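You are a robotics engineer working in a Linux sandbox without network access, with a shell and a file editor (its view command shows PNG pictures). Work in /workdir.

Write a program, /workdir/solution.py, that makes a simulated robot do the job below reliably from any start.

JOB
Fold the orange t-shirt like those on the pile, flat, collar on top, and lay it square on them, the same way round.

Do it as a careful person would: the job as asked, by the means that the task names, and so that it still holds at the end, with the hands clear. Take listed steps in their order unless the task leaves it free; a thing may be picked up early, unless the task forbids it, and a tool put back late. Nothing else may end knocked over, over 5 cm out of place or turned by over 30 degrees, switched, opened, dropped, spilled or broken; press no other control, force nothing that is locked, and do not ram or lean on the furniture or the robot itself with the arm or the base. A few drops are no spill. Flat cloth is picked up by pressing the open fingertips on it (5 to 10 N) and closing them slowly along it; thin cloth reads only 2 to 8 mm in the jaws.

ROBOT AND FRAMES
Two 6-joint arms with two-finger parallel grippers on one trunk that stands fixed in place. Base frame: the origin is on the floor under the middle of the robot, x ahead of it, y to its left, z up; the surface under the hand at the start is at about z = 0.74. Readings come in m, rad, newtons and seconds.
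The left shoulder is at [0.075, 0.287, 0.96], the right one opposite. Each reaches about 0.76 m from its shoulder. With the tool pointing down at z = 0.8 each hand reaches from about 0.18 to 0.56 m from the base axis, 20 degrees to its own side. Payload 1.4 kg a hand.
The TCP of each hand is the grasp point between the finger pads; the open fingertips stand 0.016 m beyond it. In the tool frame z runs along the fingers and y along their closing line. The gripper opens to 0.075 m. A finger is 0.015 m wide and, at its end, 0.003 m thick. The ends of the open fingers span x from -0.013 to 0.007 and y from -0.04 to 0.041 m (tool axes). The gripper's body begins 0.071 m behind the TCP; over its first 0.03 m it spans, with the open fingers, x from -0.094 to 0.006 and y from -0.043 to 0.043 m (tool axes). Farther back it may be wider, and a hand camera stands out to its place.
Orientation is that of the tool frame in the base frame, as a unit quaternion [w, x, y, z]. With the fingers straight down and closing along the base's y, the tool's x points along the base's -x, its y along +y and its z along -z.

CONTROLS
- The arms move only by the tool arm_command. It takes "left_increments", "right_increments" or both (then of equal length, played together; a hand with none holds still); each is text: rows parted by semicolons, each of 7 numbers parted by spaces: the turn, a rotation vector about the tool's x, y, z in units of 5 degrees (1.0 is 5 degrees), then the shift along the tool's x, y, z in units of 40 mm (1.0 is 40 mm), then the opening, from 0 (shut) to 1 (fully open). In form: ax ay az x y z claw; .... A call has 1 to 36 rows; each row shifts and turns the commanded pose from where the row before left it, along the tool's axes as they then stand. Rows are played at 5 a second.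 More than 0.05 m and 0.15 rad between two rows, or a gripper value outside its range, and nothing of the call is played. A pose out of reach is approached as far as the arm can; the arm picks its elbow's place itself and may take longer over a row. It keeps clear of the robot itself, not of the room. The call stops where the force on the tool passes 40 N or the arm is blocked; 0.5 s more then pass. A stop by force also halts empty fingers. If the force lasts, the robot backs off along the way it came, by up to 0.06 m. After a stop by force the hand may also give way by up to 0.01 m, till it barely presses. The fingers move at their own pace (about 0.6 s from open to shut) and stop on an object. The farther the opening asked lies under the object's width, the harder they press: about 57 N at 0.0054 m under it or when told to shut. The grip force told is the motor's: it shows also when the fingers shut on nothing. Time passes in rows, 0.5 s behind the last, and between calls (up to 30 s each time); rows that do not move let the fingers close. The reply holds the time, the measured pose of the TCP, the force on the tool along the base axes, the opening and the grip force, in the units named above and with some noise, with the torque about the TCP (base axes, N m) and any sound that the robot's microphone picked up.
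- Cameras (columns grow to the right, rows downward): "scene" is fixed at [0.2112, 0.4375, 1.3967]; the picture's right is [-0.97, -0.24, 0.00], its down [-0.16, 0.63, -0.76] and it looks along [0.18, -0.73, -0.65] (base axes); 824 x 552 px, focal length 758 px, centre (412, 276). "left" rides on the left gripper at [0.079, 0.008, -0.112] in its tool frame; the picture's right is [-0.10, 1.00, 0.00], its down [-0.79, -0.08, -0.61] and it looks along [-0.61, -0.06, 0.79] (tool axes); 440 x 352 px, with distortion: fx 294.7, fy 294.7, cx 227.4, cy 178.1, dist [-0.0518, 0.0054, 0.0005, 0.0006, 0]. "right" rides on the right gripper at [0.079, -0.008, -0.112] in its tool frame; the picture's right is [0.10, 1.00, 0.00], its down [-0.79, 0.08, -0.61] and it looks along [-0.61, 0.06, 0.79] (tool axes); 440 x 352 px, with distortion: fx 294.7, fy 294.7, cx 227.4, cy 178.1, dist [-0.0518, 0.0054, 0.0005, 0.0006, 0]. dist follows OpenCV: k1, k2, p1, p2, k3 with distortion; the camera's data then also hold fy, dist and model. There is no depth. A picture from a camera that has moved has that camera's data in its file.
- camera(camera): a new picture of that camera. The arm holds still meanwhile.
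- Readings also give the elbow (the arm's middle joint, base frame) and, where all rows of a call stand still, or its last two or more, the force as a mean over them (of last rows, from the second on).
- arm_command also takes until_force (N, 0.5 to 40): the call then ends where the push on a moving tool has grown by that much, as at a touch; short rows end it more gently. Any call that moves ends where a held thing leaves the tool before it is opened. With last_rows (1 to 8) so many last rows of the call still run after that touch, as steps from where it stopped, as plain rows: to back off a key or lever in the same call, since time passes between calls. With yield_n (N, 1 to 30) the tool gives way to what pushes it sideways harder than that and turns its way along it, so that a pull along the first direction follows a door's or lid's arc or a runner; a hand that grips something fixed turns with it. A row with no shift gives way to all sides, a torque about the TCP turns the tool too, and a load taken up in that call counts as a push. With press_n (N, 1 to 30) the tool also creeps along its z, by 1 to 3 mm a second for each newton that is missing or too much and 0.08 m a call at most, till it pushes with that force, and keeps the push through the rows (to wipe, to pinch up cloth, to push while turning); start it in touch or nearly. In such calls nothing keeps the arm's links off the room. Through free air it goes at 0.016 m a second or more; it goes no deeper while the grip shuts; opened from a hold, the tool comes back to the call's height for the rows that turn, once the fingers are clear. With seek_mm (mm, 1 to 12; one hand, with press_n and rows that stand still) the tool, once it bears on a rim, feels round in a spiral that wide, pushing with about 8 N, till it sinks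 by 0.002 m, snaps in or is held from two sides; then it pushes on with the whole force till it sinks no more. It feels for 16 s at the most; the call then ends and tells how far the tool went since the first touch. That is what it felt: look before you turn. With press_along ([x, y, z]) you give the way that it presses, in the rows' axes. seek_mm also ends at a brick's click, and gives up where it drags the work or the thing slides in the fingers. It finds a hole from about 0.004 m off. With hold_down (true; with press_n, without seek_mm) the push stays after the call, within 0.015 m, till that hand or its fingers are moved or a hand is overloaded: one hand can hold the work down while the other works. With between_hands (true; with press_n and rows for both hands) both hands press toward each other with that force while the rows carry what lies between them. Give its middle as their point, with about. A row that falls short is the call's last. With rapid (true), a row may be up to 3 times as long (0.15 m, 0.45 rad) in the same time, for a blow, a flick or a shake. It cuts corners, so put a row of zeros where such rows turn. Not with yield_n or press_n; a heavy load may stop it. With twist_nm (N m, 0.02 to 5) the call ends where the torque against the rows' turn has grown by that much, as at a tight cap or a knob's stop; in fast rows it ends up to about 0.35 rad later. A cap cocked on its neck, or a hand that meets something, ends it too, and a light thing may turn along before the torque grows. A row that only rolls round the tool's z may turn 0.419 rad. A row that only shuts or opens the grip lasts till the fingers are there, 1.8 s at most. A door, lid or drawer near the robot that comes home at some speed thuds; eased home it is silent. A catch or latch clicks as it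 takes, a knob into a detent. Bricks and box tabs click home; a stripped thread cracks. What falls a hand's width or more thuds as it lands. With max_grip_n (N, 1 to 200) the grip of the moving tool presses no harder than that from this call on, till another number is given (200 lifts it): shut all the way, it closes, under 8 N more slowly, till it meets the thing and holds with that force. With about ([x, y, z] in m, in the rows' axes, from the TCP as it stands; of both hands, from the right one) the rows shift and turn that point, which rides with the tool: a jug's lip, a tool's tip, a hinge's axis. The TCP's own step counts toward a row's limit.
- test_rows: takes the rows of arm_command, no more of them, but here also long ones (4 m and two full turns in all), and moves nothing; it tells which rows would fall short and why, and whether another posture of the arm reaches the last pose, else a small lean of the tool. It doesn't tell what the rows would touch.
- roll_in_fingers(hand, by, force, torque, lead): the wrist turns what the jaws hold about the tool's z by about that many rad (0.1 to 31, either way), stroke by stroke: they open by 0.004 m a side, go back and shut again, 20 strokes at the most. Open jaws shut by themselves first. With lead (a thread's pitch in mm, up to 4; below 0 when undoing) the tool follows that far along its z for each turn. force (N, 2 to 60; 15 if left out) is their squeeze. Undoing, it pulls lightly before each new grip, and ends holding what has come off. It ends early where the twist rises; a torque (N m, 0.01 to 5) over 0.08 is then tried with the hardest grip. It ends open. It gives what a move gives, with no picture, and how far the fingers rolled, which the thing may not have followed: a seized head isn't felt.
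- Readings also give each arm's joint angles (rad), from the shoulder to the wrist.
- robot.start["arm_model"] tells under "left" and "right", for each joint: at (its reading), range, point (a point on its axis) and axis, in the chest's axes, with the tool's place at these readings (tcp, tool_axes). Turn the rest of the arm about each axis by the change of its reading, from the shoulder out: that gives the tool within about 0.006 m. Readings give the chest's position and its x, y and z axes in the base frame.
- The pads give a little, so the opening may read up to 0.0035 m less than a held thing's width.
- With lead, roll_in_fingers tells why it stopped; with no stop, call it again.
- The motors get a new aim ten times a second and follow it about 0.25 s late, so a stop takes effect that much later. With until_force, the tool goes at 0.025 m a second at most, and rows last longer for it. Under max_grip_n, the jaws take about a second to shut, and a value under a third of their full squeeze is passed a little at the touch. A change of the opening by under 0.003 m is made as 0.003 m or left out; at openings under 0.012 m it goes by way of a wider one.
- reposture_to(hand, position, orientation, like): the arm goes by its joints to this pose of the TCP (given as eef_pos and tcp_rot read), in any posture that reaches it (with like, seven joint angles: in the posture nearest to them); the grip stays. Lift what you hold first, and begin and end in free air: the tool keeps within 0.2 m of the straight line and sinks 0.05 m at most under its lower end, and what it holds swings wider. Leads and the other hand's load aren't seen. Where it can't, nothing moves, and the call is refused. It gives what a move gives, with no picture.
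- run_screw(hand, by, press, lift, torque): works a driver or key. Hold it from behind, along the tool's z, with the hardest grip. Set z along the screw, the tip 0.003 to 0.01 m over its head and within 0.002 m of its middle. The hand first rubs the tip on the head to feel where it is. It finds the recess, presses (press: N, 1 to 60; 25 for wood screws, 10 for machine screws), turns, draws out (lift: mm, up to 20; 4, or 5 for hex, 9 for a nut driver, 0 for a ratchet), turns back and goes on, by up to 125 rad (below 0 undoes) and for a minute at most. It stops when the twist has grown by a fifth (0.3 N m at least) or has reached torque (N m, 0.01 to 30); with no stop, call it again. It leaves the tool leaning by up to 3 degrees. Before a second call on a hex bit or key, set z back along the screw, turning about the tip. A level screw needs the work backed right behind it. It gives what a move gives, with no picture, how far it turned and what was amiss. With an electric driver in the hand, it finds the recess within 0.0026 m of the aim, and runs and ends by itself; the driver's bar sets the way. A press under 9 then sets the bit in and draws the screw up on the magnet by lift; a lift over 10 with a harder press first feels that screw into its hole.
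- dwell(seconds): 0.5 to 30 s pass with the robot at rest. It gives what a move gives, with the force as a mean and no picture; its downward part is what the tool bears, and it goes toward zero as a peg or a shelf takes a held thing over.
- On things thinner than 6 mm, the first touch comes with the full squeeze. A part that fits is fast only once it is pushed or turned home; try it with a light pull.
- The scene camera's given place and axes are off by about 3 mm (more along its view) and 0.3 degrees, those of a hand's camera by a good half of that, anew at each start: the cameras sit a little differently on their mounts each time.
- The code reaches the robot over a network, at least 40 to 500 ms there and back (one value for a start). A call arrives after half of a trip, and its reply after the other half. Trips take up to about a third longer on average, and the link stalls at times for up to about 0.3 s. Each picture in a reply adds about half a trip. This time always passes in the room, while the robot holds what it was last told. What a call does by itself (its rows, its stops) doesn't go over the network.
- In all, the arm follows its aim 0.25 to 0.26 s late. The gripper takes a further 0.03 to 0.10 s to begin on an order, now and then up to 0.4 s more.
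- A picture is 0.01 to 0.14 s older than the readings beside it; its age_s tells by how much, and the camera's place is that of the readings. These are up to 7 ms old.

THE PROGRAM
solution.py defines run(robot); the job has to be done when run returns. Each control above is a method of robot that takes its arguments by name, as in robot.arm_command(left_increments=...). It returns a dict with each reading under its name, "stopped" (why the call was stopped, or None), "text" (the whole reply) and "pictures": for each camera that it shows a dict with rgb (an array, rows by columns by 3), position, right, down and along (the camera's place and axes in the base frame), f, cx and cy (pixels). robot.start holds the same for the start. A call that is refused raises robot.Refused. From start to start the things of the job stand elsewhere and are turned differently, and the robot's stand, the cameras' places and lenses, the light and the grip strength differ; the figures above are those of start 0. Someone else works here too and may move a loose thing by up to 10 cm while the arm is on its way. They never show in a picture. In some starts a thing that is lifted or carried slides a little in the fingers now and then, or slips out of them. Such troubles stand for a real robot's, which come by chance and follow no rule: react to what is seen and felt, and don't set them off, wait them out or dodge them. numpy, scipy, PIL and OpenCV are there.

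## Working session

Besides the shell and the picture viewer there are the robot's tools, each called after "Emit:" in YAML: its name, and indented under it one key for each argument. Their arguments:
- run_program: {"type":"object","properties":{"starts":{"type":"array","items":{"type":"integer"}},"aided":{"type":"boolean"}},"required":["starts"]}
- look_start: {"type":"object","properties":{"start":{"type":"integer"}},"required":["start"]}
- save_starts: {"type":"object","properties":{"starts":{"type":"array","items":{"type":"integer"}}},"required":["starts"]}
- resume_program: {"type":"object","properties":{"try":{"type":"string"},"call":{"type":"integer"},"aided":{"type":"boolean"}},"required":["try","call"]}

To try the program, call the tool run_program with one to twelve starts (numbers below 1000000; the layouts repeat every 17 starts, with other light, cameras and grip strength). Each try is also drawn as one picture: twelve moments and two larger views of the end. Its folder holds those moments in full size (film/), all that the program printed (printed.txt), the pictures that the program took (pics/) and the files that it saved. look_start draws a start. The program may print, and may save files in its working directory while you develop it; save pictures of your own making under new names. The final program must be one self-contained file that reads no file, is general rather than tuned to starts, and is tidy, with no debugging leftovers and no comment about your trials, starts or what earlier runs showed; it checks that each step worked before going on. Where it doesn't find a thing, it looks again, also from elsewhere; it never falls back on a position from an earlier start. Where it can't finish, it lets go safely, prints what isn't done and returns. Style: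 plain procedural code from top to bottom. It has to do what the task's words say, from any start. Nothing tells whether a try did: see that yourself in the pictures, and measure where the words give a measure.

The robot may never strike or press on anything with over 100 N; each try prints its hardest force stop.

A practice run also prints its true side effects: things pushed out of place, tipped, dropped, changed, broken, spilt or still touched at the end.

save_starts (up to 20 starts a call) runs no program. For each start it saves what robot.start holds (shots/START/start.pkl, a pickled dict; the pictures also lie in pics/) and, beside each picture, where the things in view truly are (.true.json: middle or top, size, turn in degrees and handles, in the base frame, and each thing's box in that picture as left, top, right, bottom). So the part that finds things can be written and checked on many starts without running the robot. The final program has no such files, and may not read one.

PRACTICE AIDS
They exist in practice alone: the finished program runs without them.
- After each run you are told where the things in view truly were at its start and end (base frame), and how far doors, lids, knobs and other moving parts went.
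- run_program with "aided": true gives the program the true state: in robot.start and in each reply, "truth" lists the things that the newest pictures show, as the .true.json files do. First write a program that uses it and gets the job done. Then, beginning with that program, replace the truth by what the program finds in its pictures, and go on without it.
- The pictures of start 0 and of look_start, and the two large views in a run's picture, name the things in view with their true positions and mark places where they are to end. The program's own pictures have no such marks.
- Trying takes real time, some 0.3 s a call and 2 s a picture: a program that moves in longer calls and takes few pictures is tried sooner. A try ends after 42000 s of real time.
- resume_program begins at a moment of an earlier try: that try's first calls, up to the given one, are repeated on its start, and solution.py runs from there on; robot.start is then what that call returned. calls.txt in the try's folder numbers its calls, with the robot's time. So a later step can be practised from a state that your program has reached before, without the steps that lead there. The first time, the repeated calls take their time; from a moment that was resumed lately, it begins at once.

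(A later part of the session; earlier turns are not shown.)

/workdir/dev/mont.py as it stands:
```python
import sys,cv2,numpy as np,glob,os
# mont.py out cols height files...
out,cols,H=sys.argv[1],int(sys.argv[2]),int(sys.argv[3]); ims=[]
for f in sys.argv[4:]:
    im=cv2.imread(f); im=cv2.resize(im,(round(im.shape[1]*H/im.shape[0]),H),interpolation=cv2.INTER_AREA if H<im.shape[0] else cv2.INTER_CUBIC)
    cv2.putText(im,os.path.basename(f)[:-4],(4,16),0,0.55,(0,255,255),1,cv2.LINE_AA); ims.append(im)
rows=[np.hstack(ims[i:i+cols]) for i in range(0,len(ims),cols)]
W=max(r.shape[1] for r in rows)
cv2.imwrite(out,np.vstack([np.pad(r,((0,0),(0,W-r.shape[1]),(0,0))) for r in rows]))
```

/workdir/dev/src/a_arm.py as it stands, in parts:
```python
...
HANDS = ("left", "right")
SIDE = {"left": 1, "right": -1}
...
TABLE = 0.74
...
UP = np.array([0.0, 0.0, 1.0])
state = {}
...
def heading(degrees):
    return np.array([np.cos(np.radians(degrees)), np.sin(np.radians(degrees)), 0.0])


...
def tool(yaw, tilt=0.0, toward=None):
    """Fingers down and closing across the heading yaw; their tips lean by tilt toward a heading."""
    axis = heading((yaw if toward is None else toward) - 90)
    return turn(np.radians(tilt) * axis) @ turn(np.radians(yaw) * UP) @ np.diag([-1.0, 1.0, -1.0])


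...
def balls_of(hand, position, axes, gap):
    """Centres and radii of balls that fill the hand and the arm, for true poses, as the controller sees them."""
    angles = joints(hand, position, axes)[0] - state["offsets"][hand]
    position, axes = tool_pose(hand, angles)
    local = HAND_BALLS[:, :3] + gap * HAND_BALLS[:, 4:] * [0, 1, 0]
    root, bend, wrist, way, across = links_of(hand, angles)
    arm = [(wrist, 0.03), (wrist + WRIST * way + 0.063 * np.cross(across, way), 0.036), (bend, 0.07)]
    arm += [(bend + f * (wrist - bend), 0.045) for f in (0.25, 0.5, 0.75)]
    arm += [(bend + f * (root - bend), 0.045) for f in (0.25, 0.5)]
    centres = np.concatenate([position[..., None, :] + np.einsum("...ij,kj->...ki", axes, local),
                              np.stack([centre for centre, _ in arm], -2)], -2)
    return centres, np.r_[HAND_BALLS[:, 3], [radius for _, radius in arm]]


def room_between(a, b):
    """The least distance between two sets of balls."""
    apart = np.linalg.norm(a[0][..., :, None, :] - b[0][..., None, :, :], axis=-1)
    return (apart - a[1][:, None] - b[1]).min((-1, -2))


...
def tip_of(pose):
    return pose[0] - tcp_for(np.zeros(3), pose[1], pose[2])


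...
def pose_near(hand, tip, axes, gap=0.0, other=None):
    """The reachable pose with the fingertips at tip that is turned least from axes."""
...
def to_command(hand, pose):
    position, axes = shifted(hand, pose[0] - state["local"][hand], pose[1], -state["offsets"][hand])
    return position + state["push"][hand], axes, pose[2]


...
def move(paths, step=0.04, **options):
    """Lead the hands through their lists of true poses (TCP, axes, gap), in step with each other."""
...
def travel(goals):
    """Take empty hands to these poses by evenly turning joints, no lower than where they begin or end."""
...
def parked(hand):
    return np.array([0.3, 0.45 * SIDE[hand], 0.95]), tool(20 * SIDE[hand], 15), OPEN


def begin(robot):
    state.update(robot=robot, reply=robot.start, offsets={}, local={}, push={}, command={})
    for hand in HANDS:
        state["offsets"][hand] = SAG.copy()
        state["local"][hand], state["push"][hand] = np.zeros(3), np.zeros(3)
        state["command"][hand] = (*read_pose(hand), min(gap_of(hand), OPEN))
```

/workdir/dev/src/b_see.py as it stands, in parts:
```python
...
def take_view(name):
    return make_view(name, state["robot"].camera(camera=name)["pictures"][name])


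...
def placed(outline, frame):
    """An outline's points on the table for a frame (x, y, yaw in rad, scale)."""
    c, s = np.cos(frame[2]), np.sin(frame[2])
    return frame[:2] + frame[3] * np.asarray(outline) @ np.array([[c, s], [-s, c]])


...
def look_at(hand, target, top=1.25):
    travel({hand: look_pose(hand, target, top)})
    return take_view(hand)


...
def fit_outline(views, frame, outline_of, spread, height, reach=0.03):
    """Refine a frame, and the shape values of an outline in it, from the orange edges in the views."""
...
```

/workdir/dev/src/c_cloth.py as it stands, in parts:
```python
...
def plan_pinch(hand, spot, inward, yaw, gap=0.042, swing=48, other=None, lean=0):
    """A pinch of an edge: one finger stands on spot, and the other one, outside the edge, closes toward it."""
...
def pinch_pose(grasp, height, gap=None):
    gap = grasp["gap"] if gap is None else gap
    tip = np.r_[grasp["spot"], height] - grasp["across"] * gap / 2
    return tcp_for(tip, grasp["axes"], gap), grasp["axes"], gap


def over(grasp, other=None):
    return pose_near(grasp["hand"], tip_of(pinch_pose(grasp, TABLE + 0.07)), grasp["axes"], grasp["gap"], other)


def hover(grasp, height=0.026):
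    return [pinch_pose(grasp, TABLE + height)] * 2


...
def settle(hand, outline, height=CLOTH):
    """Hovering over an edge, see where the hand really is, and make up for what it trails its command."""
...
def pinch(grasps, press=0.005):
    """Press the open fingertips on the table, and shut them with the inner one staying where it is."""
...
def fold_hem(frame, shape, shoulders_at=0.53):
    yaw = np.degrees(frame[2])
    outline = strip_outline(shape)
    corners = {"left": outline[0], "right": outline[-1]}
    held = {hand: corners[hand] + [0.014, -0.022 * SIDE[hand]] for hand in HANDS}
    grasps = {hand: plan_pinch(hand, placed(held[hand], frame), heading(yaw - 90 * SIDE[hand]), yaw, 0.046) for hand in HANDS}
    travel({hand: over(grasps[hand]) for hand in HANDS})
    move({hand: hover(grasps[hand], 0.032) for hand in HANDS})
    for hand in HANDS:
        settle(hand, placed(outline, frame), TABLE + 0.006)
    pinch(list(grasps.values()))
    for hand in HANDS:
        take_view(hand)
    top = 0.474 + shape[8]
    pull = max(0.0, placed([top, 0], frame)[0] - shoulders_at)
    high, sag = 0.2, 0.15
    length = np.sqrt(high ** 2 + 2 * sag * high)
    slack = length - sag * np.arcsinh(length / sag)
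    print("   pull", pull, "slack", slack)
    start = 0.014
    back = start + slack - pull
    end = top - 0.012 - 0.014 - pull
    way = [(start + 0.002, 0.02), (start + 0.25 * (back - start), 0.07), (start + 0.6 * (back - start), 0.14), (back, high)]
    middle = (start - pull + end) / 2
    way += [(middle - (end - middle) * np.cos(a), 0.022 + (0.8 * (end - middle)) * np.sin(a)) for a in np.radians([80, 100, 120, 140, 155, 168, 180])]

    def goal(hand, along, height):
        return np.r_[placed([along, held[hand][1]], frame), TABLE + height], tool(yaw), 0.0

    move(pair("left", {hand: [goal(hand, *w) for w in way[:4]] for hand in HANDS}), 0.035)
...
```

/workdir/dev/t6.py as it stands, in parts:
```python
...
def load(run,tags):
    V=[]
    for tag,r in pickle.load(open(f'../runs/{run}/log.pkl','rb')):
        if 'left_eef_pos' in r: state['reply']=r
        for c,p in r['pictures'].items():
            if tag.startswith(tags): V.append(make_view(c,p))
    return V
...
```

```bash
cd /workdir/dev; sed -i 's/0.063 \* np.cross(across, way)/0.063 * np.cross(way, across)/' src/a_arm.py
cat > src/dbg.py <<'E'


import time, pickle, copy, base64
np.set_printoptions(precision=4, suppress=True, linewidth=170)
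LOG=[]; SNAP={}; T0=time.time()
def snap(): return copy.deepcopy({k:v for k,v in state.items() if k not in('robot','reply')})
class Spy:
    def __init__(s,robot,n=0): s.r=robot; s.start=robot.start; s.Refused=robot.Refused; s.n=n
    def __getattr__(s,name):
        def call(**k):
            import sys
            r=getattr(s.r,name)(**k); s.n+=1; SNAP[s.n]=snap()
            f=sys._getframe(1); tags=[]
            while f and len(tags)<4 and f.f_code.co_name!='run': tags.append(f.f_code.co_name); f=f.f_back
            tag='<'.join(t for t in tags if t not in ('move','take_view','job'))
            LOG.append((s.n,tag,dict(r)))
            if name=='arm_command':
                for h in HANDS:
                    if h+'_increments' in k:
                        c=state['command'][h]; p=np.array(r[h+'_eef_pos']); w,x,y,z=r[h+'_tcp_rot']; R=Rotation.from_quat([x,y,z,w]).as_matrix()
                        print(f"[{s.n}] {tag} t={r['t']:.1f} w={time.time()-T0:.0f} n={k[h+'_increments'].count(';')+1} {h[0]} tip={tip_of((p,R,r[h+'_finger_gap'])).round(3)} err={((p-c[0])*1000).round()} F={np.round(r[h+'_ft_force'])} gap={r[h+'_finger_gap']} gf={r[h+'_finger_force']:.0f}")
                extra=[l for l in r['text'].split('\n') if not l.startswith(('left_','right_','chest','t:','left j','right j','stops so far'))]
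                if extra: print('   !!',extra)
            else: print(f"[{s.n}] {tag} {name} {k} w={time.time()-T0:.0f}")
            return r
        return call
def dump(): pickle.dump(LOG,open('log.pkl','wb')); SNAP['end']=snap(); pickle.dump(SNAP,open('state.pkl','wb'))
def truth(r=None):
    r=r or (LOG[-1][2] if LOG else state['reply'])
    return {t['name']:t for t in r.get('truth',[])}
def true_frame(t):
    c=np.array(t['own_corners'])[:,:2]; o=(c[0]+c[1])/2; v=(c[1]-c[0])+(c[2]-c[3]); return np.r_[o,np.arctan2(-v[0],v[1]),1]
RESUME=None
def run(robot):
    begin(Spy(robot,RESUME[0] if RESUME else 0))
    if RESUME: state.update(pickle.loads(base64.b64decode(RESUME[1])))
    try: job()
    finally: dump()
E
cat > mk.sh <<'E'
#!/bin/sh
# mk.sh experiment [run call]
cd /workdir/dev/src; cat a_arm.py b_see.py c_cloth.py dbg.py "$1" > /workdir/solution.py
if [ -n "$2" ]; then python3 - "$2" "$3" >> /workdir/solution.py <<'P'
import sys,pickle,base64
S=pickle.load(open(f'/workdir/runs/{sys.argv[1]}/state.pkl','rb')); n=int(sys.argv[2])
if 'end' in S: s={**S['end'],**S[n]} if len(sys.argv)<4 else S[n]
else: s=S
print(f"RESUME=({n},{base64.b64encode(pickle.dumps(s))!r})")
P
fi
E
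python3 - <<'E'
import re
p='/workdir/dev/src/c_cloth.py'; s=open(p).read()
s=s.replace('''    grasps = {hand: plan_pinch(hand, placed(held[hand], frame), heading(yaw - 90 * SIDE[hand]), yaw, 0.046) for hand in HANDS}
''','''    grasps = {hand: plan_pinch(hand, placed(held[hand], frame), heading(yaw - 66 * SIDE[hand]), yaw + 24 * SIDE[hand], 0.05, 9)
              for hand in HANDS}
    print("   room", room_between(*[balls_of(hand, *pinch_pose(grasps[hand], TABLE, 0.0)) for hand in HANDS]))
''').replace("corners[hand] + [0.014, -0.022 * SIDE[hand]]","corners[hand] + [0.018, -0.021 * SIDE[hand]]")
s=s.replace("TABLE + height], tool(yaw), 0.0","TABLE + height], tool(yaw + 24 * SIDE[hand]), 0.0").replace("    start = 0.014\n","    start = 0.018\n").replace("end = top - 0.012 - 0.014 - pull","end = top - 0.012 - 0.018 - pull")
open(p,'w').write(s)
E
cat > src/x3.py <<'E'
def job():
    for h in HANDS:
        state['local'][h]=np.zeros(3); state['push'][h]=np.zeros(3); state['command'][h]=to_command(h,parked(h))
    frame,shape=state['strip']
    frame=fold_hem(frame,shape); state['frame']=frame
    travel({h:parked(h) for h in HANDS}); views=[take_view('scene')]
    look_at('right',placed([0.36,0],frame)); travel({'right':parked('right')})
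E
./mk.sh x3.py 010_start15 52; python3 fake.py 15 2>&1 | cut -c1-200
```

```text
   pinch left [0.238 0.088] yaw 23.0 change 0 tilt -3
   pinch right [ 0.236 -0.084] yaw -25.0 change 0 tilt -3
   room 0.047704573052202146
[53] travel<fold_hem t=2.7 w=0 n=10 l tip=[ 0.073 -0.155  0.921] err=[-156. -257.  114.] F=[-1.  0.  0.] gap=0.050000249999999996 gf=0
[53] travel<fold_hem t=2.7 w=0 n=10 r tip=[0.067 0.15  0.919] err=[-162.  251.  113.] F=[-0.  0. -0.] gap=0.050000249999999996 gf=0
[54] fold_hem t=3.8 w=0 n=2 l tip=[ 0.062 -0.156  0.885] err=[-168. -257.  116.] F=[-1.  0.  0.] gap=0.050000249999999996 gf=0
[54] fold_hem t=3.8 w=0 n=2 r tip=[0.056 0.151 0.883] err=[-173.  252.  115.] F=[-0.  0. -0.] gap=0.050000249999999996 gf=0
[55] settle<fold_hem camera {'camera': 'left'} w=0
   settle left [0. 0. 0.] [-0.  0. -0.] 0 3
[56] settle<fold_hem camera {'camera': 'right'} w=0
   settle right [0. 0. 0.] [0. 0. 0.] 0 0
[57] pinch<fold_hem t=6.7 w=0 n=11 l tip=[0.253 0.024 0.74 ] err=[-145. -334.  122.] F=[-1.  0.  0.] gap=0.050000249999999996 gf=0
[57] pinch<fold_hem t=6.7 w=0 n=11 r tip=[ 0.261 -0.012  0.741] err=[-142.  340.  123.] F=[-0.  0. -0.] gap=0.050000249999999996 gf=0
   touch left 1.7 0.004
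   touch right 3.8 0.004
[58] pinch<fold_hem t=9.4 w=0 n=10 l tip=[ 0.287 -0.001  0.773] err=[-120. -335.   42.] F=[-1.  0.  0.] gap=0.004 gf=0
[58] pinch<fold_hem t=9.4 w=0 n=10 r tip=[0.293 0.012 0.773] err=[-120.  342.   42.] F=[-0.  0. -0.] gap=0.004 gf=0
[59] fold_hem camera {'camera': 'left'} w=0
[60] fold_hem camera {'camera': 'right'} w=0
   pull 0.1581482571837438 slack 0.09257831966761668
[61] fold_hem t=13.3 w=0 n=16 l tip=[ 0.054 -0.156  1.065] err=[-119. -234.  127.] F=[-1.  0.  0.] gap=0.004 gf=0
[61] fold_hem t=13.3 w=0 n=16 r tip=[0.046 0.152 1.064] err=[-128.  227.  125.] F=[-0.  0. -0.] gap=0.004 gf=0
[62] fold_hem camera {'camera': 'scene'} w=0
[63] fold_hem camera {'camera': 'left'} w=0
[64] fold_hem t=17.4 w=0 n=17 l tip=[ 0.298 -0.279  0.803] err=[-210. -354.   41.] F=[-1.  0.  0.] gap=0.004 gf=0
[64] fold_hem t=17.4 w=0 n=17 r tip=[0.292 0.274 0.807] err=[-214.  358.   45.] F=[-0.  0. -0.] gap=0.004 gf=0
[65] fold_hem camera {'camera': 'scene'} w=0
[66] fold_hem t=21.5 w=0 n=17 l tip=[ 0.647 -0.036  0.742] err=[-107. -463.  -52.] F=[-1.  0.  0.] gap=0.01400025 gf=0
[66] fold_hem t=21.5 w=0 n=17 r tip=[0.656 0.041 0.742] err=[-100.  484.  -48.] F=[-0.  0. -0.] gap=0.01400025 gf=0
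[67] travel t=24.6 w=0 n=12 l tip=[0.303 0.146 0.984] err=[  -9. -307.   48.] F=[-1.  0.  0.] gap=0.075 gf=0
[67] travel t=24.6 w=0 n=12 r tip=[ 0.306 -0.146  0.983] err=[ -3. 308.  48.] F=[-0.  0. -0.] gap=0.075 gf=0
[68]  camera {'camera': 'scene'} w=0
[69] travel<look_at t=27.5 w=0 n=11 r tip=[0.223 0.258 1.176] err=[-116.  289.   79.] F=[-0.  0. -0.] gap=0.075 gf=0
[70] look_at camera {'camera': 'right'} w=0
[71] travel t=30.4 w=0 n=11 r tip=[ 0.306 -0.146  0.983] err=[ -3. 308.  48.] F=[-0.  0. -0.] gap=0.075 gf=0
```

Emit:
resume_program:
  try: "010_start15"
  call: 52
  aided: true

```text
start 15: the program ran to its end; ended at 125 s after 19 calls; force stops 0; side effects: none; picture: runs/011_start15/film.png
truly, at the start (base frame, m): orange t-shirt middle [0.493, -0.005, 0.742], its own corners (two of the hem, then the upper outer ends) [[0.231, -0.184, 0.742], [0.236, 0.181, 0.743], [0.624, 0.267, 0.743], [0.616, -0.282, 0.743]], the middle of its top edge [0.717, -0.009, 0.742], 100% lying open; folded blue t-shirt middle [0.515, 0.451, 0.771], turned -72.0 degrees; folded grey t-shirt middle [0.517, 0.458, 0.75], turned -74.0 degrees
truly, at the end (base frame, m): orange t-shirt middle [0.433, 0.002, 0.751], its own corners (two of the hem, then the upper outer ends) [[0.554, -0.033, 0.746], [0.556, 0.046, 0.746], [0.445, -0.045, 0.753], [0.453, 0.053, 0.753]], the middle of its top edge [0.556, 0.003, 0.742], 28% lying open; folded blue t-shirt middle [0.515, 0.451, 0.771], turned -72.0 degrees; folded grey t-shirt middle [0.517, 0.458, 0.75], turned -74.0 degrees
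n=10 r tip=[ 0.234 -0.102  0.81 ] err=[-1. -0.  2.] F=[-0.  0.  2.] gap=0.05 gf=0
[54] fold_hem t=99.9 w=334 n=2 l tip=[0.231 0.102 0.775] err=[-4. -0.  3.] F=[ 1. -0.  1.] gap=0.0498 gf=0
[54] fold_hem t=99.9 w=334 n=2 r tip=[ 0.233 -0.102  0.773] err=[-1.  0.  2.] F=[ 1. -0.  1.] gap=0.05 gf=0
[55] settle<fold_hem camera {'camera': 'left'} w=334
   settle left [ 0.1  0.  -0.2] [ 5.2  0.1 -0. ] 112 113
[56] settle<fold_hem camera {'camera': 'right'} w=335
   settle right [ 0.   0.  -0.1] [ 4.8 -8.6  0. ] 96 96
[57] pinch<fold_hem t=102.1 w=342 n=3 l tip=[0.225 0.103 0.741] err=[-8.  2.  8.] F=[ 1.  6. 24.] gap=0.0495 gf=0
[57] pinch<fold_hem t=102.1 w=342 n=3 r tip=[ 0.225 -0.096  0.741] err=[-5. -2.  8.] F=[ 2. -6. 23.] gap=0.0495 gf=0
   touch left 1.2 0.004
   touch right 2.3 0.004
[58] pinch<fold_hem t=104.5 w=365 n=8 l tip=[0.232 0.081 0.742] err=[-10.   2.   9.] F=[ 3.  6. 25.] gap=0.0055 gf=6
[58] pinch<fold_hem t=104.5 w=365 n=8 r tip=[ 0.234 -0.073  0.742] err=[-6. -2.  8.] F=[ 1. -5. 18.] gap=0.002 gf=54
[59] fold_hem camera {'camera': 'left'} w=369
[60] fold_hem camera {'camera': 'right'} w=374
   pull 0.1581482571837438 slack 0.09257831966761668
[61] fold_hem t=107.7 w=395 n=8 l tip=[0.174 0.072 0.941] err=[ 1. -7. -0.] F=[ 1.  0. -1.] gap=0.0018 gf=54
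[61] fold_hem t=107.7 w=395 n=8 r tip=[ 0.177 -0.063  0.94 ] err=[4. 4. 0.] F=[ 0. -2. -2.] gap=0.002 gf=54
[62] fold_hem camera {'camera': 'scene'} w=397
[63] fold_hem camera {'camera': 'left'} w=401
[64] fold_hem t=112.7 w=435 n=17 l tip=[0.503 0.075 0.768] err=[-4. -1.  4.] F=[-1.  0.  2.] gap=0.0018 gf=53
[64] fold_hem t=112.7 w=435 n=17 r tip=[ 0.506 -0.078  0.768] err=[ 0. -1.  5.] F=[-5. -1.  1.] gap=0.002 gf=54
[65] fold_hem camera {'camera': 'scene'} w=439
[66] fold_hem t=115.3 w=464 n=7 l tip=[0.549 0.077 0.827] err=[ 1.  0. -5.] F=[ 4. -2. -1.] gap=0.0138 gf=0
[66] fold_hem t=115.3 w=464 n=7 r tip=[ 0.546 -0.079  0.827] err=[ 4. -1. -3.] F=[ 0.  0. -1.] gap=0.014 gf=0
[67] travel t=118.5 w=471 n=12 l tip=[0.313 0.453 0.934] err=[-4. -2. -0.] F=[3. 1. 1.] gap=0.075 gf=0
[67] travel t=118.5 w=471 n=12 r tip=[ 0.311 -0.457  0.935] err=[-1.  1.  2.] F=[ 1. -1.  1.] gap=0.0745 gf=0
[68]  camera {'camera': 'scene'} w=472
[69] travel<look_at t=121.9 w=474 n=11 r tip=[ 0.349 -0.033  1.092] err=[ 3. -1.  1.] F=[-3. -1. -2.] gap=0.0745 gf=0
[70] look_at camera {'camera': 'right'} w=474
[71] travel t=125.3 w=476 n=11 r tip=[ 0.314 -0.452  0.933] err=[ 1.  5. -0.] F=[ 2. -2.  1.] gap=0.0745 gf=0
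```

```bash
cd /workdir/runs/011_start15; ls pics | tr '\n' ' '; tail -5 calls.txt; python3 ../../dev/mont.py /tmp/m.png 3 420 $(ls pics/*.png | tail -7)
```

```text
071_left.json 071_left.png 072_right.json 072_right.png 076_left.json 076_left.png 077_right.json 077_right.png 079_scene.json 079_scene.png 080_left.json 080_left.png 082_scene.json 082_scene.png 085_scene.json 085_scene.png 087_right.json 087_right.png 67 118.5 s arm_command
68 118.8 s camera
69 121.9 s arm_command
70 122.2 s camera
71 125.3 s arm_command
```

View /tmp/m.png

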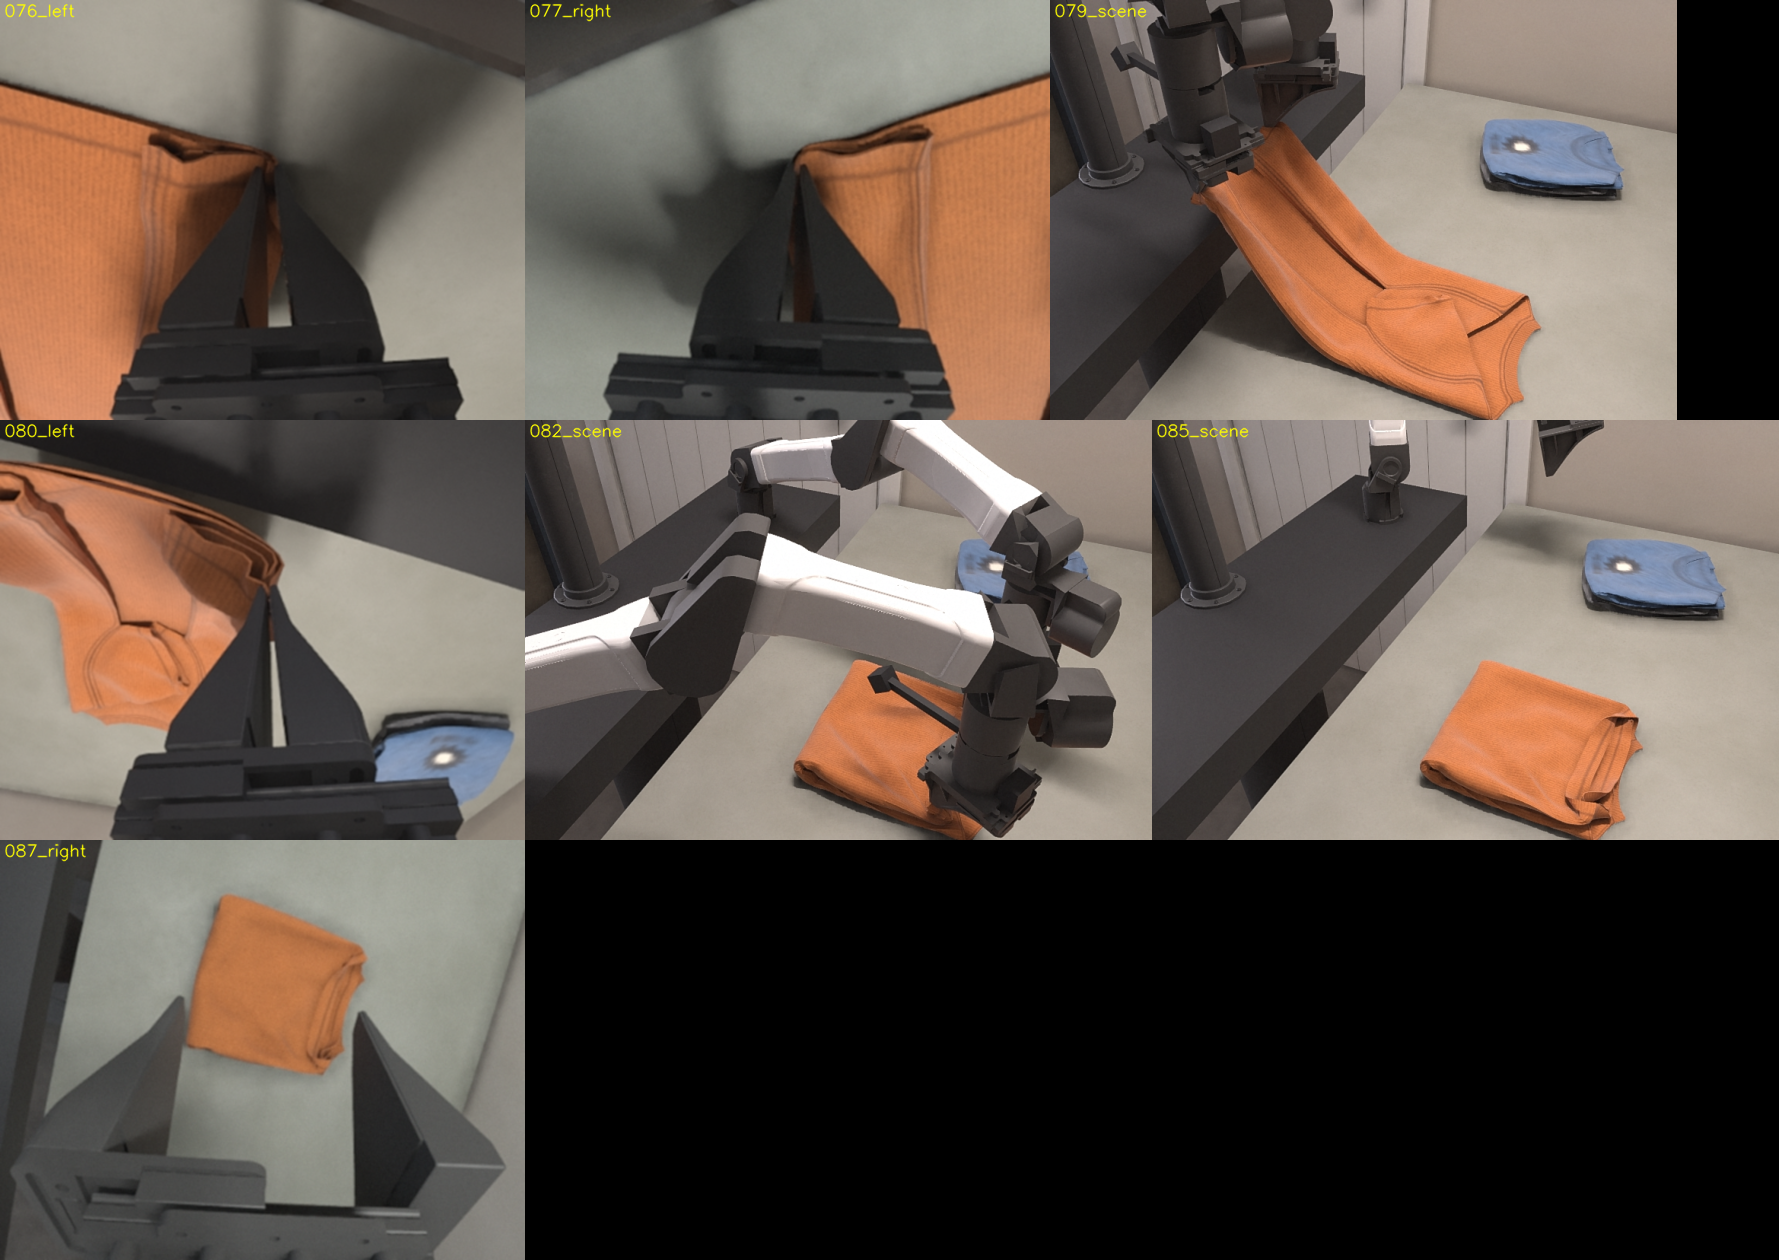

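```bash
cd /workdir/runs/011_start15; python3 -c "
import cv2,numpy as np
a=cv2.imread('pics/085_scene.png')[290:552,330:680]; b=cv2.imread('pics/087_right.png')[30:215,140:325]
cv2.imwrite('/tmp/m.png',np.hstack([cv2.resize(a,(1050,786),interpolation=cv2.INTER_CUBIC),cv2.resize(b,(786,786),interpolation=cv2.INTER_CUBIC)]))"
```

```text
(no output)
```

View /tmp/m.png

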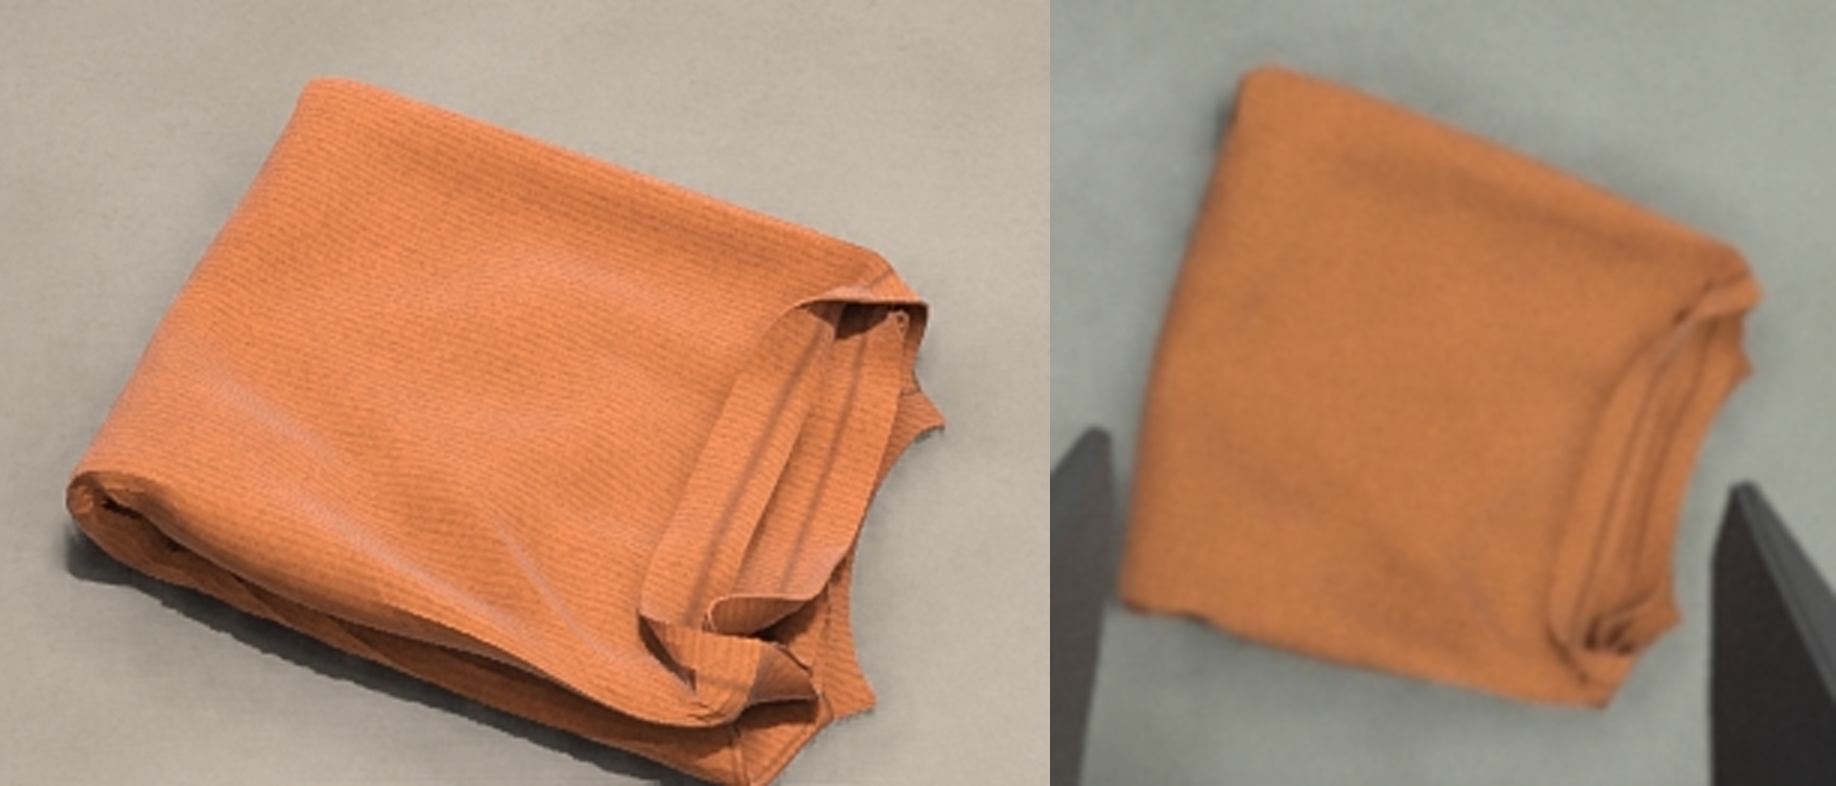

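```bash
cd /workdir/dev; cat > src/x4.py <<'E'
def stack_outline(s):
    return np.array([(s[0],0.107+s[1]),(0.235+s[2],0.107+s[3]),(0.235+s[4],-0.107-s[5]),(s[6],-0.107-s[7])])
def job():
    hand='left'
    frame=state['frame'].copy(); frame[:2]=placed([0.24,0],frame); frame[3]=1
    views=[take_view('scene'),look_at('left',placed([0.1,0],frame))]
    frame,s,miss=fit_outline(views,frame,stack_outline,[0.01]*8,TABLE+0.016); print(frame,s,[round(float((k<0.004).mean()),2) for k in miss])
    state['stack']=frame,s
    yaw=np.degrees(frame[2]); fold=(s[0]+s[6])/2; mid=(s[1]-s[7])/2; deep=0.045
    g=plan_pinch(hand,placed([fold+deep,mid],frame),heading(yaw),yaw-90,0.075,3)
    travel({hand:over(g)}); move({hand:hover(g,0.05)})
    settle(hand,placed(stack_outline(s),frame),TABLE+0.016)
    pinch([g]); move({hand:[pinch_pose(g,TABLE,0.0)]})
    take_view(hand); take_view('scene')
    up=[(np.r_[placed([fold+deep+a,mid],frame),TABLE+z],tool(yaw-90),0.0) for a,z in ((0.002,0.03),(0.01,0.08),(0.03,0.13),(0.06,0.18),(0.09,0.22),(0.1,0.26))]
    move({hand:[pose_near(hand,*k) for k in up]},0.03); take_view('scene')
    P=np.array([0.515,0.451,np.radians(18),1]); py=18; top=0.781
    L=0.235-deep+0.005
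    a=up[-1][0]; b=np.r_[placed([0.122,0],P),top+L+0.03]
    path=[(a+(b-a)*f,tool(yaw-90+(py+90-yaw+90)*min(1,f*1.2),45*f,py),0.0) for f in np.linspace(0,1,16)[1:]]
    move({hand:[pose_near(hand,*k) for k in path]},0.03); take_view('scene')
    way=[(0.115,L-0.005),(0.09,L-0.025),(0.05,L-0.06),(0.0,L-0.11),(-0.04,0.045),(-0.07,0.02)]
    goals=[(np.r_[placed([x,0],P),top+z],tool(py+90,45+3*k,py),0.0) for k,(x,z) in enumerate(way)]
    move({hand:[pose_near(hand,*k) for k in goals[:3]]},0.025); take_view('scene')
    move({hand:[pose_near(hand,*k) for k in goals[3:]]},0.025); take_view('scene'); take_view(hand)
    tip,axes,_=goals[-1]
    out=[(tip-heading(py)*d+UP*z,axes,0.035) for d,z in ((0,0.01),(0,0.01),(0.03,0.012),(0.06,0.015),(0.09,0.04),(0.09,0.1))]
    move({hand:[pose_near(hand,*k) for k in out]},0.025); take_view('scene')
    look_at(hand,P[:2]); take_view('scene')
E
./mk.sh x4.py 011_start15 71; python3 fake.py 15 2>&1 | cut -c1-200 | tail -32
```

```text
[73] travel<look_at t=2.9 w=0 n=11 l tip=[ 0.216 -0.257  1.184] err=[-100. -283.   83.] F=[-1.  0.  0.] gap=0.075 gf=0
[74] look_at camera {'camera': 'left'} w=0
[0.247  0.0506 0.0016 1.    ] [-0.0013  0.0037  0.      0.0018  0.      0.     -0.0044 -0.0001] [0.35, 0.0]
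   pinch left [0.289 0.052] yaw -90.0 change 0 tilt 0
[75] travel t=8.0 w=0 n=22 l tip=[ 0.07  -0.219  0.914] err=[-178. -261.  114.] F=[-1.  0.  0.] gap=0.075 gf=0
[76]  t=9.1 w=0 n=2 l tip=[ 0.064 -0.219  0.895] err=[-184. -261.  115.] F=[-1.  0.  0.] gap=0.075 gf=0
[77] settle camera {'camera': 'left'} w=0
   settle left [0. 0. 0.] [0. 0. 0.] 0 0
[78] pinch t=12.0 w=0 n=11 l tip=[ 0.266 -0.041  0.735] err=[-167. -344.  123.] F=[-1.  0.  0.] gap=0.075 gf=0
   touch left -6.1 0.004
[79] pinch t=12.9 w=0 n=1 l tip=[ 0.265 -0.041  0.735] err=[-169. -344.  128.] F=[-1.  0.  0.] gap=0.075 gf=0
   touch left -6.1 0.009
[80] pinch t=13.8 w=0 n=1 l tip=[ 0.263 -0.041  0.735] err=[-170. -344.  133.] F=[-1.  0.  0.] gap=0.075 gf=0
   touch left -6.1 0.014
[81] pinch t=16.5 w=0 n=10 l tip=[ 0.331 -0.054  0.75 ] err=[-140. -357.   27.] F=[-1.  0.  0.] gap=0.004 gf=0
[82]  t=18.8 w=0 n=8 l tip=[ 0.081 -0.233  0.839] err=[-206. -275.  107.] F=[-1.  0.  0.] gap=0.004 gf=0
[83]  camera {'camera': 'left'} w=0
[84]  camera {'camera': 'scene'} w=0
[85]  t=21.7 w=0 n=11 l tip=[ 0.251 -0.266  1.06 ] err=[-137. -309.   67.] F=[-1.  0.  0.] gap=0.004 gf=0
[86]  camera {'camera': 'scene'} w=0
[87]  t=28.4 w=0 n=30 l tip=[0.623 0.063 0.959] err=[ -12. -422.  -48.] F=[-1.  0.  0.] gap=0.004 gf=0
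[88]  camera {'camera': 'scene'} w=0
[89]  t=30.5 w=0 n=7 l tip=[0.527 0.066 0.895] err=[ -40. -395.  -21.] F=[-1.  0.  0.] gap=0.004 gf=0
[90]  camera {'camera': 'scene'} w=0
[91]  t=32.8 w=0 n=8 l tip=[0.378 0.073 0.821] err=[ -74. -352.   21.] F=[-1.  0.  0.] gap=0.004 gf=0
[92]  camera {'camera': 'scene'} w=0
[93]  camera {'camera': 'left'} w=0
[94]  t=35.7 w=0 n=11 l tip=[0.326 0.078 0.944] err=[ -40. -320.   42.] F=[-1.  0.  0.] gap=0.03500025 gf=0
[95]  camera {'camera': 'scene'} w=0
[96] travel<look_at t=42.2 w=0 n=29 l tip=[0.475 0.054 1.096] err=[   9. -359.    2.] F=[-1.  0.  0.] gap=0.075 gf=0
[97] look_at camera {'camera': 'left'} w=0
[98]  camera {'camera': 'scene'} w=0
```

Emit:
resume_program:
  try: "011_start15"
  call: 71
  aided: true

```text
start 15: the program ran to its end; ended at 157 s after 25 calls; force stops 0; side effects: none; picture: runs/012_start15/film.png
truly, at the start (base frame, m): orange t-shirt middle [0.493, -0.005, 0.742], its own corners (two of the hem, then the upper outer ends) [[0.231, -0.184, 0.742], [0.236, 0.181, 0.743], [0.624, 0.267, 0.743], [0.616, -0.282, 0.743]], the middle of its top edge [0.717, -0.009, 0.742], 100% lying open; folded blue t-shirt middle [0.515, 0.451, 0.771], turned -72.0 degrees; folded grey t-shirt middle [0.517, 0.458, 0.75], turned -74.0 degrees
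truly, at the end (base frame, m): orange t-shirt middle [0.478, 0.192, 0.767], its own corners (two of the hem, then the upper outer ends) [[0.476, 0.165, 0.742], [0.548, 0.205, 0.742], [0.481, 0.153, 0.764], [0.543, 0.202, 0.787]], the middle of its top edge [0.543, 0.144, 0.747], 21% lying open; folded blue t-shirt middle [0.515, 0.451, 0.771], turned -72.0 degrees; folded grey t-shirt middle [0.517, 0.458, 0.75], turned -74.0 degrees
ge 0 tilt 0
[75] travel t=134.6 w=172 n=23 l tip=[ 0.326 -0.008  0.812] err=[-6. -1.  2.] F=[-2.  1.  1.] gap=0.075 gf=0
[76]  t=135.8 w=173 n=2 l tip=[ 0.327 -0.008  0.793] err=[-4. -1.  3.] F=[ 0. -1.  0.] gap=0.075 gf=0
[77] settle camera {'camera': 'left'} w=174
   settle left [ 0.1 -0.   0. ] [ 6.1 24.4 -0. ] 83 103
[78] pinch t=137.8 w=182 n=4 l tip=[ 0.325 -0.026  0.744] err=[-4.  5. 11.] F=[-4.  2. 17.] gap=0.0747 gf=0
   touch left 4.1 0.004
[79] pinch t=140.7 w=224 n=8 l tip=[ 0.358 -0.026  0.746] err=[-9.  5. 10.] F=[-5.  1. 14.] gap=0.0073 gf=21
[80]  t=141.7 w=241 n=1 l tip=[ 0.357 -0.027  0.748] err=[-6.  5.  4.] F=[ 0. -4.  7.] gap=0.0073 gf=21
[81]  camera {'camera': 'left'} w=246
[82]  camera {'camera': 'scene'} w=253
[83]  t=145.2 w=293 n=11 l tip=[ 0.462 -0.045  0.974] err=[ -2. -13. -32.] F=[ 0. -2. -3.] gap=0.007 gf=19
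   !! ['left hand out of reach, approached as far as the arm can: row 10 (row 10: joint 4 at its end (1 is at the shoulder); short by 0.012 m and 0.017 rad)']
[84]  camera {'camera': 'scene'} w=296
[85]  t=147.0 w=310 n=32 l tip=[ 0.467 -0.019  0.99 ] err=[-159. -471.  -24.] F=[ 0.  1. -2.] gap=0.007 gf=19
   !! ['left hand out of reach, approached as far as the arm can: row 2 (row 2: joint 4 at its end (1 is at the shoulder); short by 0.028 m and 0.14 rad)']
[86]  camera {'camera': 'scene'} w=314
[87]  t=150.0 w=342 n=27 l tip=[0.507 0.171 0.986] err=[ -45. -265.   63.] F=[ 4. -2.  1.] gap=0.0065 gf=18
   !! ['left hand out of reach, approached as far as the arm can: row 9 (row 9: joint 6 at its end (1 is at the shoulder); short by 0.019 m and 0.122 rad)']
[88]  camera {'camera': 'scene'} w=345
[89]  t=151.4 w=356 n=19 l tip=[0.508 0.171 0.986] err=[  71. -229.  179.] F=[ 4. -2.  1.] gap=0.0065 gf=18
   !! ['left hand out of reach, approached as far as the arm can: row 1 (row 1: joint 6 at its end (1 is at the shoulder); short by 0.019 m and 0.14 rad)']
[90]  camera {'camera': 'scene'} w=359
[91]  camera {'camera': 'left'} w=364
[92]  t=153.7 w=381 n=24 l tip=[0.506 0.172 0.986] err=[ 154. -203.   67.] F=[ 4. -2.  1.] gap=0.0063 gf=25
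   !! ['left hand out of reach, approached as far as the arm can: row 1 (row 1: joint 6 at its end (1 is at the shoulder); short by 0.019 m and 0.14 rad)']
[93]  camera {'camera': 'scene'} w=385
[94] travel<look_at t=156.1 w=404 n=6 l tip=[0.477 0.411 1.09 ] err=[ 7. -3.  3.] F=[ 3. -0.  2.] gap=0.075 gf=0
[95] look_at camera {'camera': 'left'} w=406
[96]  camera {'camera': 'scene'} w=407
```

```bash
cd /workdir/runs/012_start15; head -8 printed.txt | cut -c1-200; python3 ../../dev/mont.py /tmp/m.png 3 420 $(ls pics/*.png | head -9)
```

```text
[72]  camera {'camera': 'scene'} w=167
[73] travel<look_at t=128.7 w=168 n=11 l tip=[0.326 0.027 1.094] err=[ 2.  0. -0.] F=[-2.  1. -2.] gap=0.075 gf=0
[74] look_at camera {'camera': 'left'} w=169
[ 0.3189  0.0025 -0.0138  1.    ] [-0.0002  0.0006  0.0002 -0.0005  0.0003  0.0005  0.002  -0.0006] [0.61, 0.75]
   pinch left [0.365 0.002] yaw -91.0 change 0 tilt 0
[75] travel t=134.6 w=172 n=23 l tip=[ 0.326 -0.008  0.812] err=[-6. -1.  2.] F=[-2.  1.  1.] gap=0.075 gf=0
[76]  t=135.8 w=173 n=2 l tip=[ 0.327 -0.008  0.793] err=[-4. -1.  3.] F=[ 0. -1.  0.] gap=0.075 gf=0
[77] settle camera {'camera': 'left'} w=174
```

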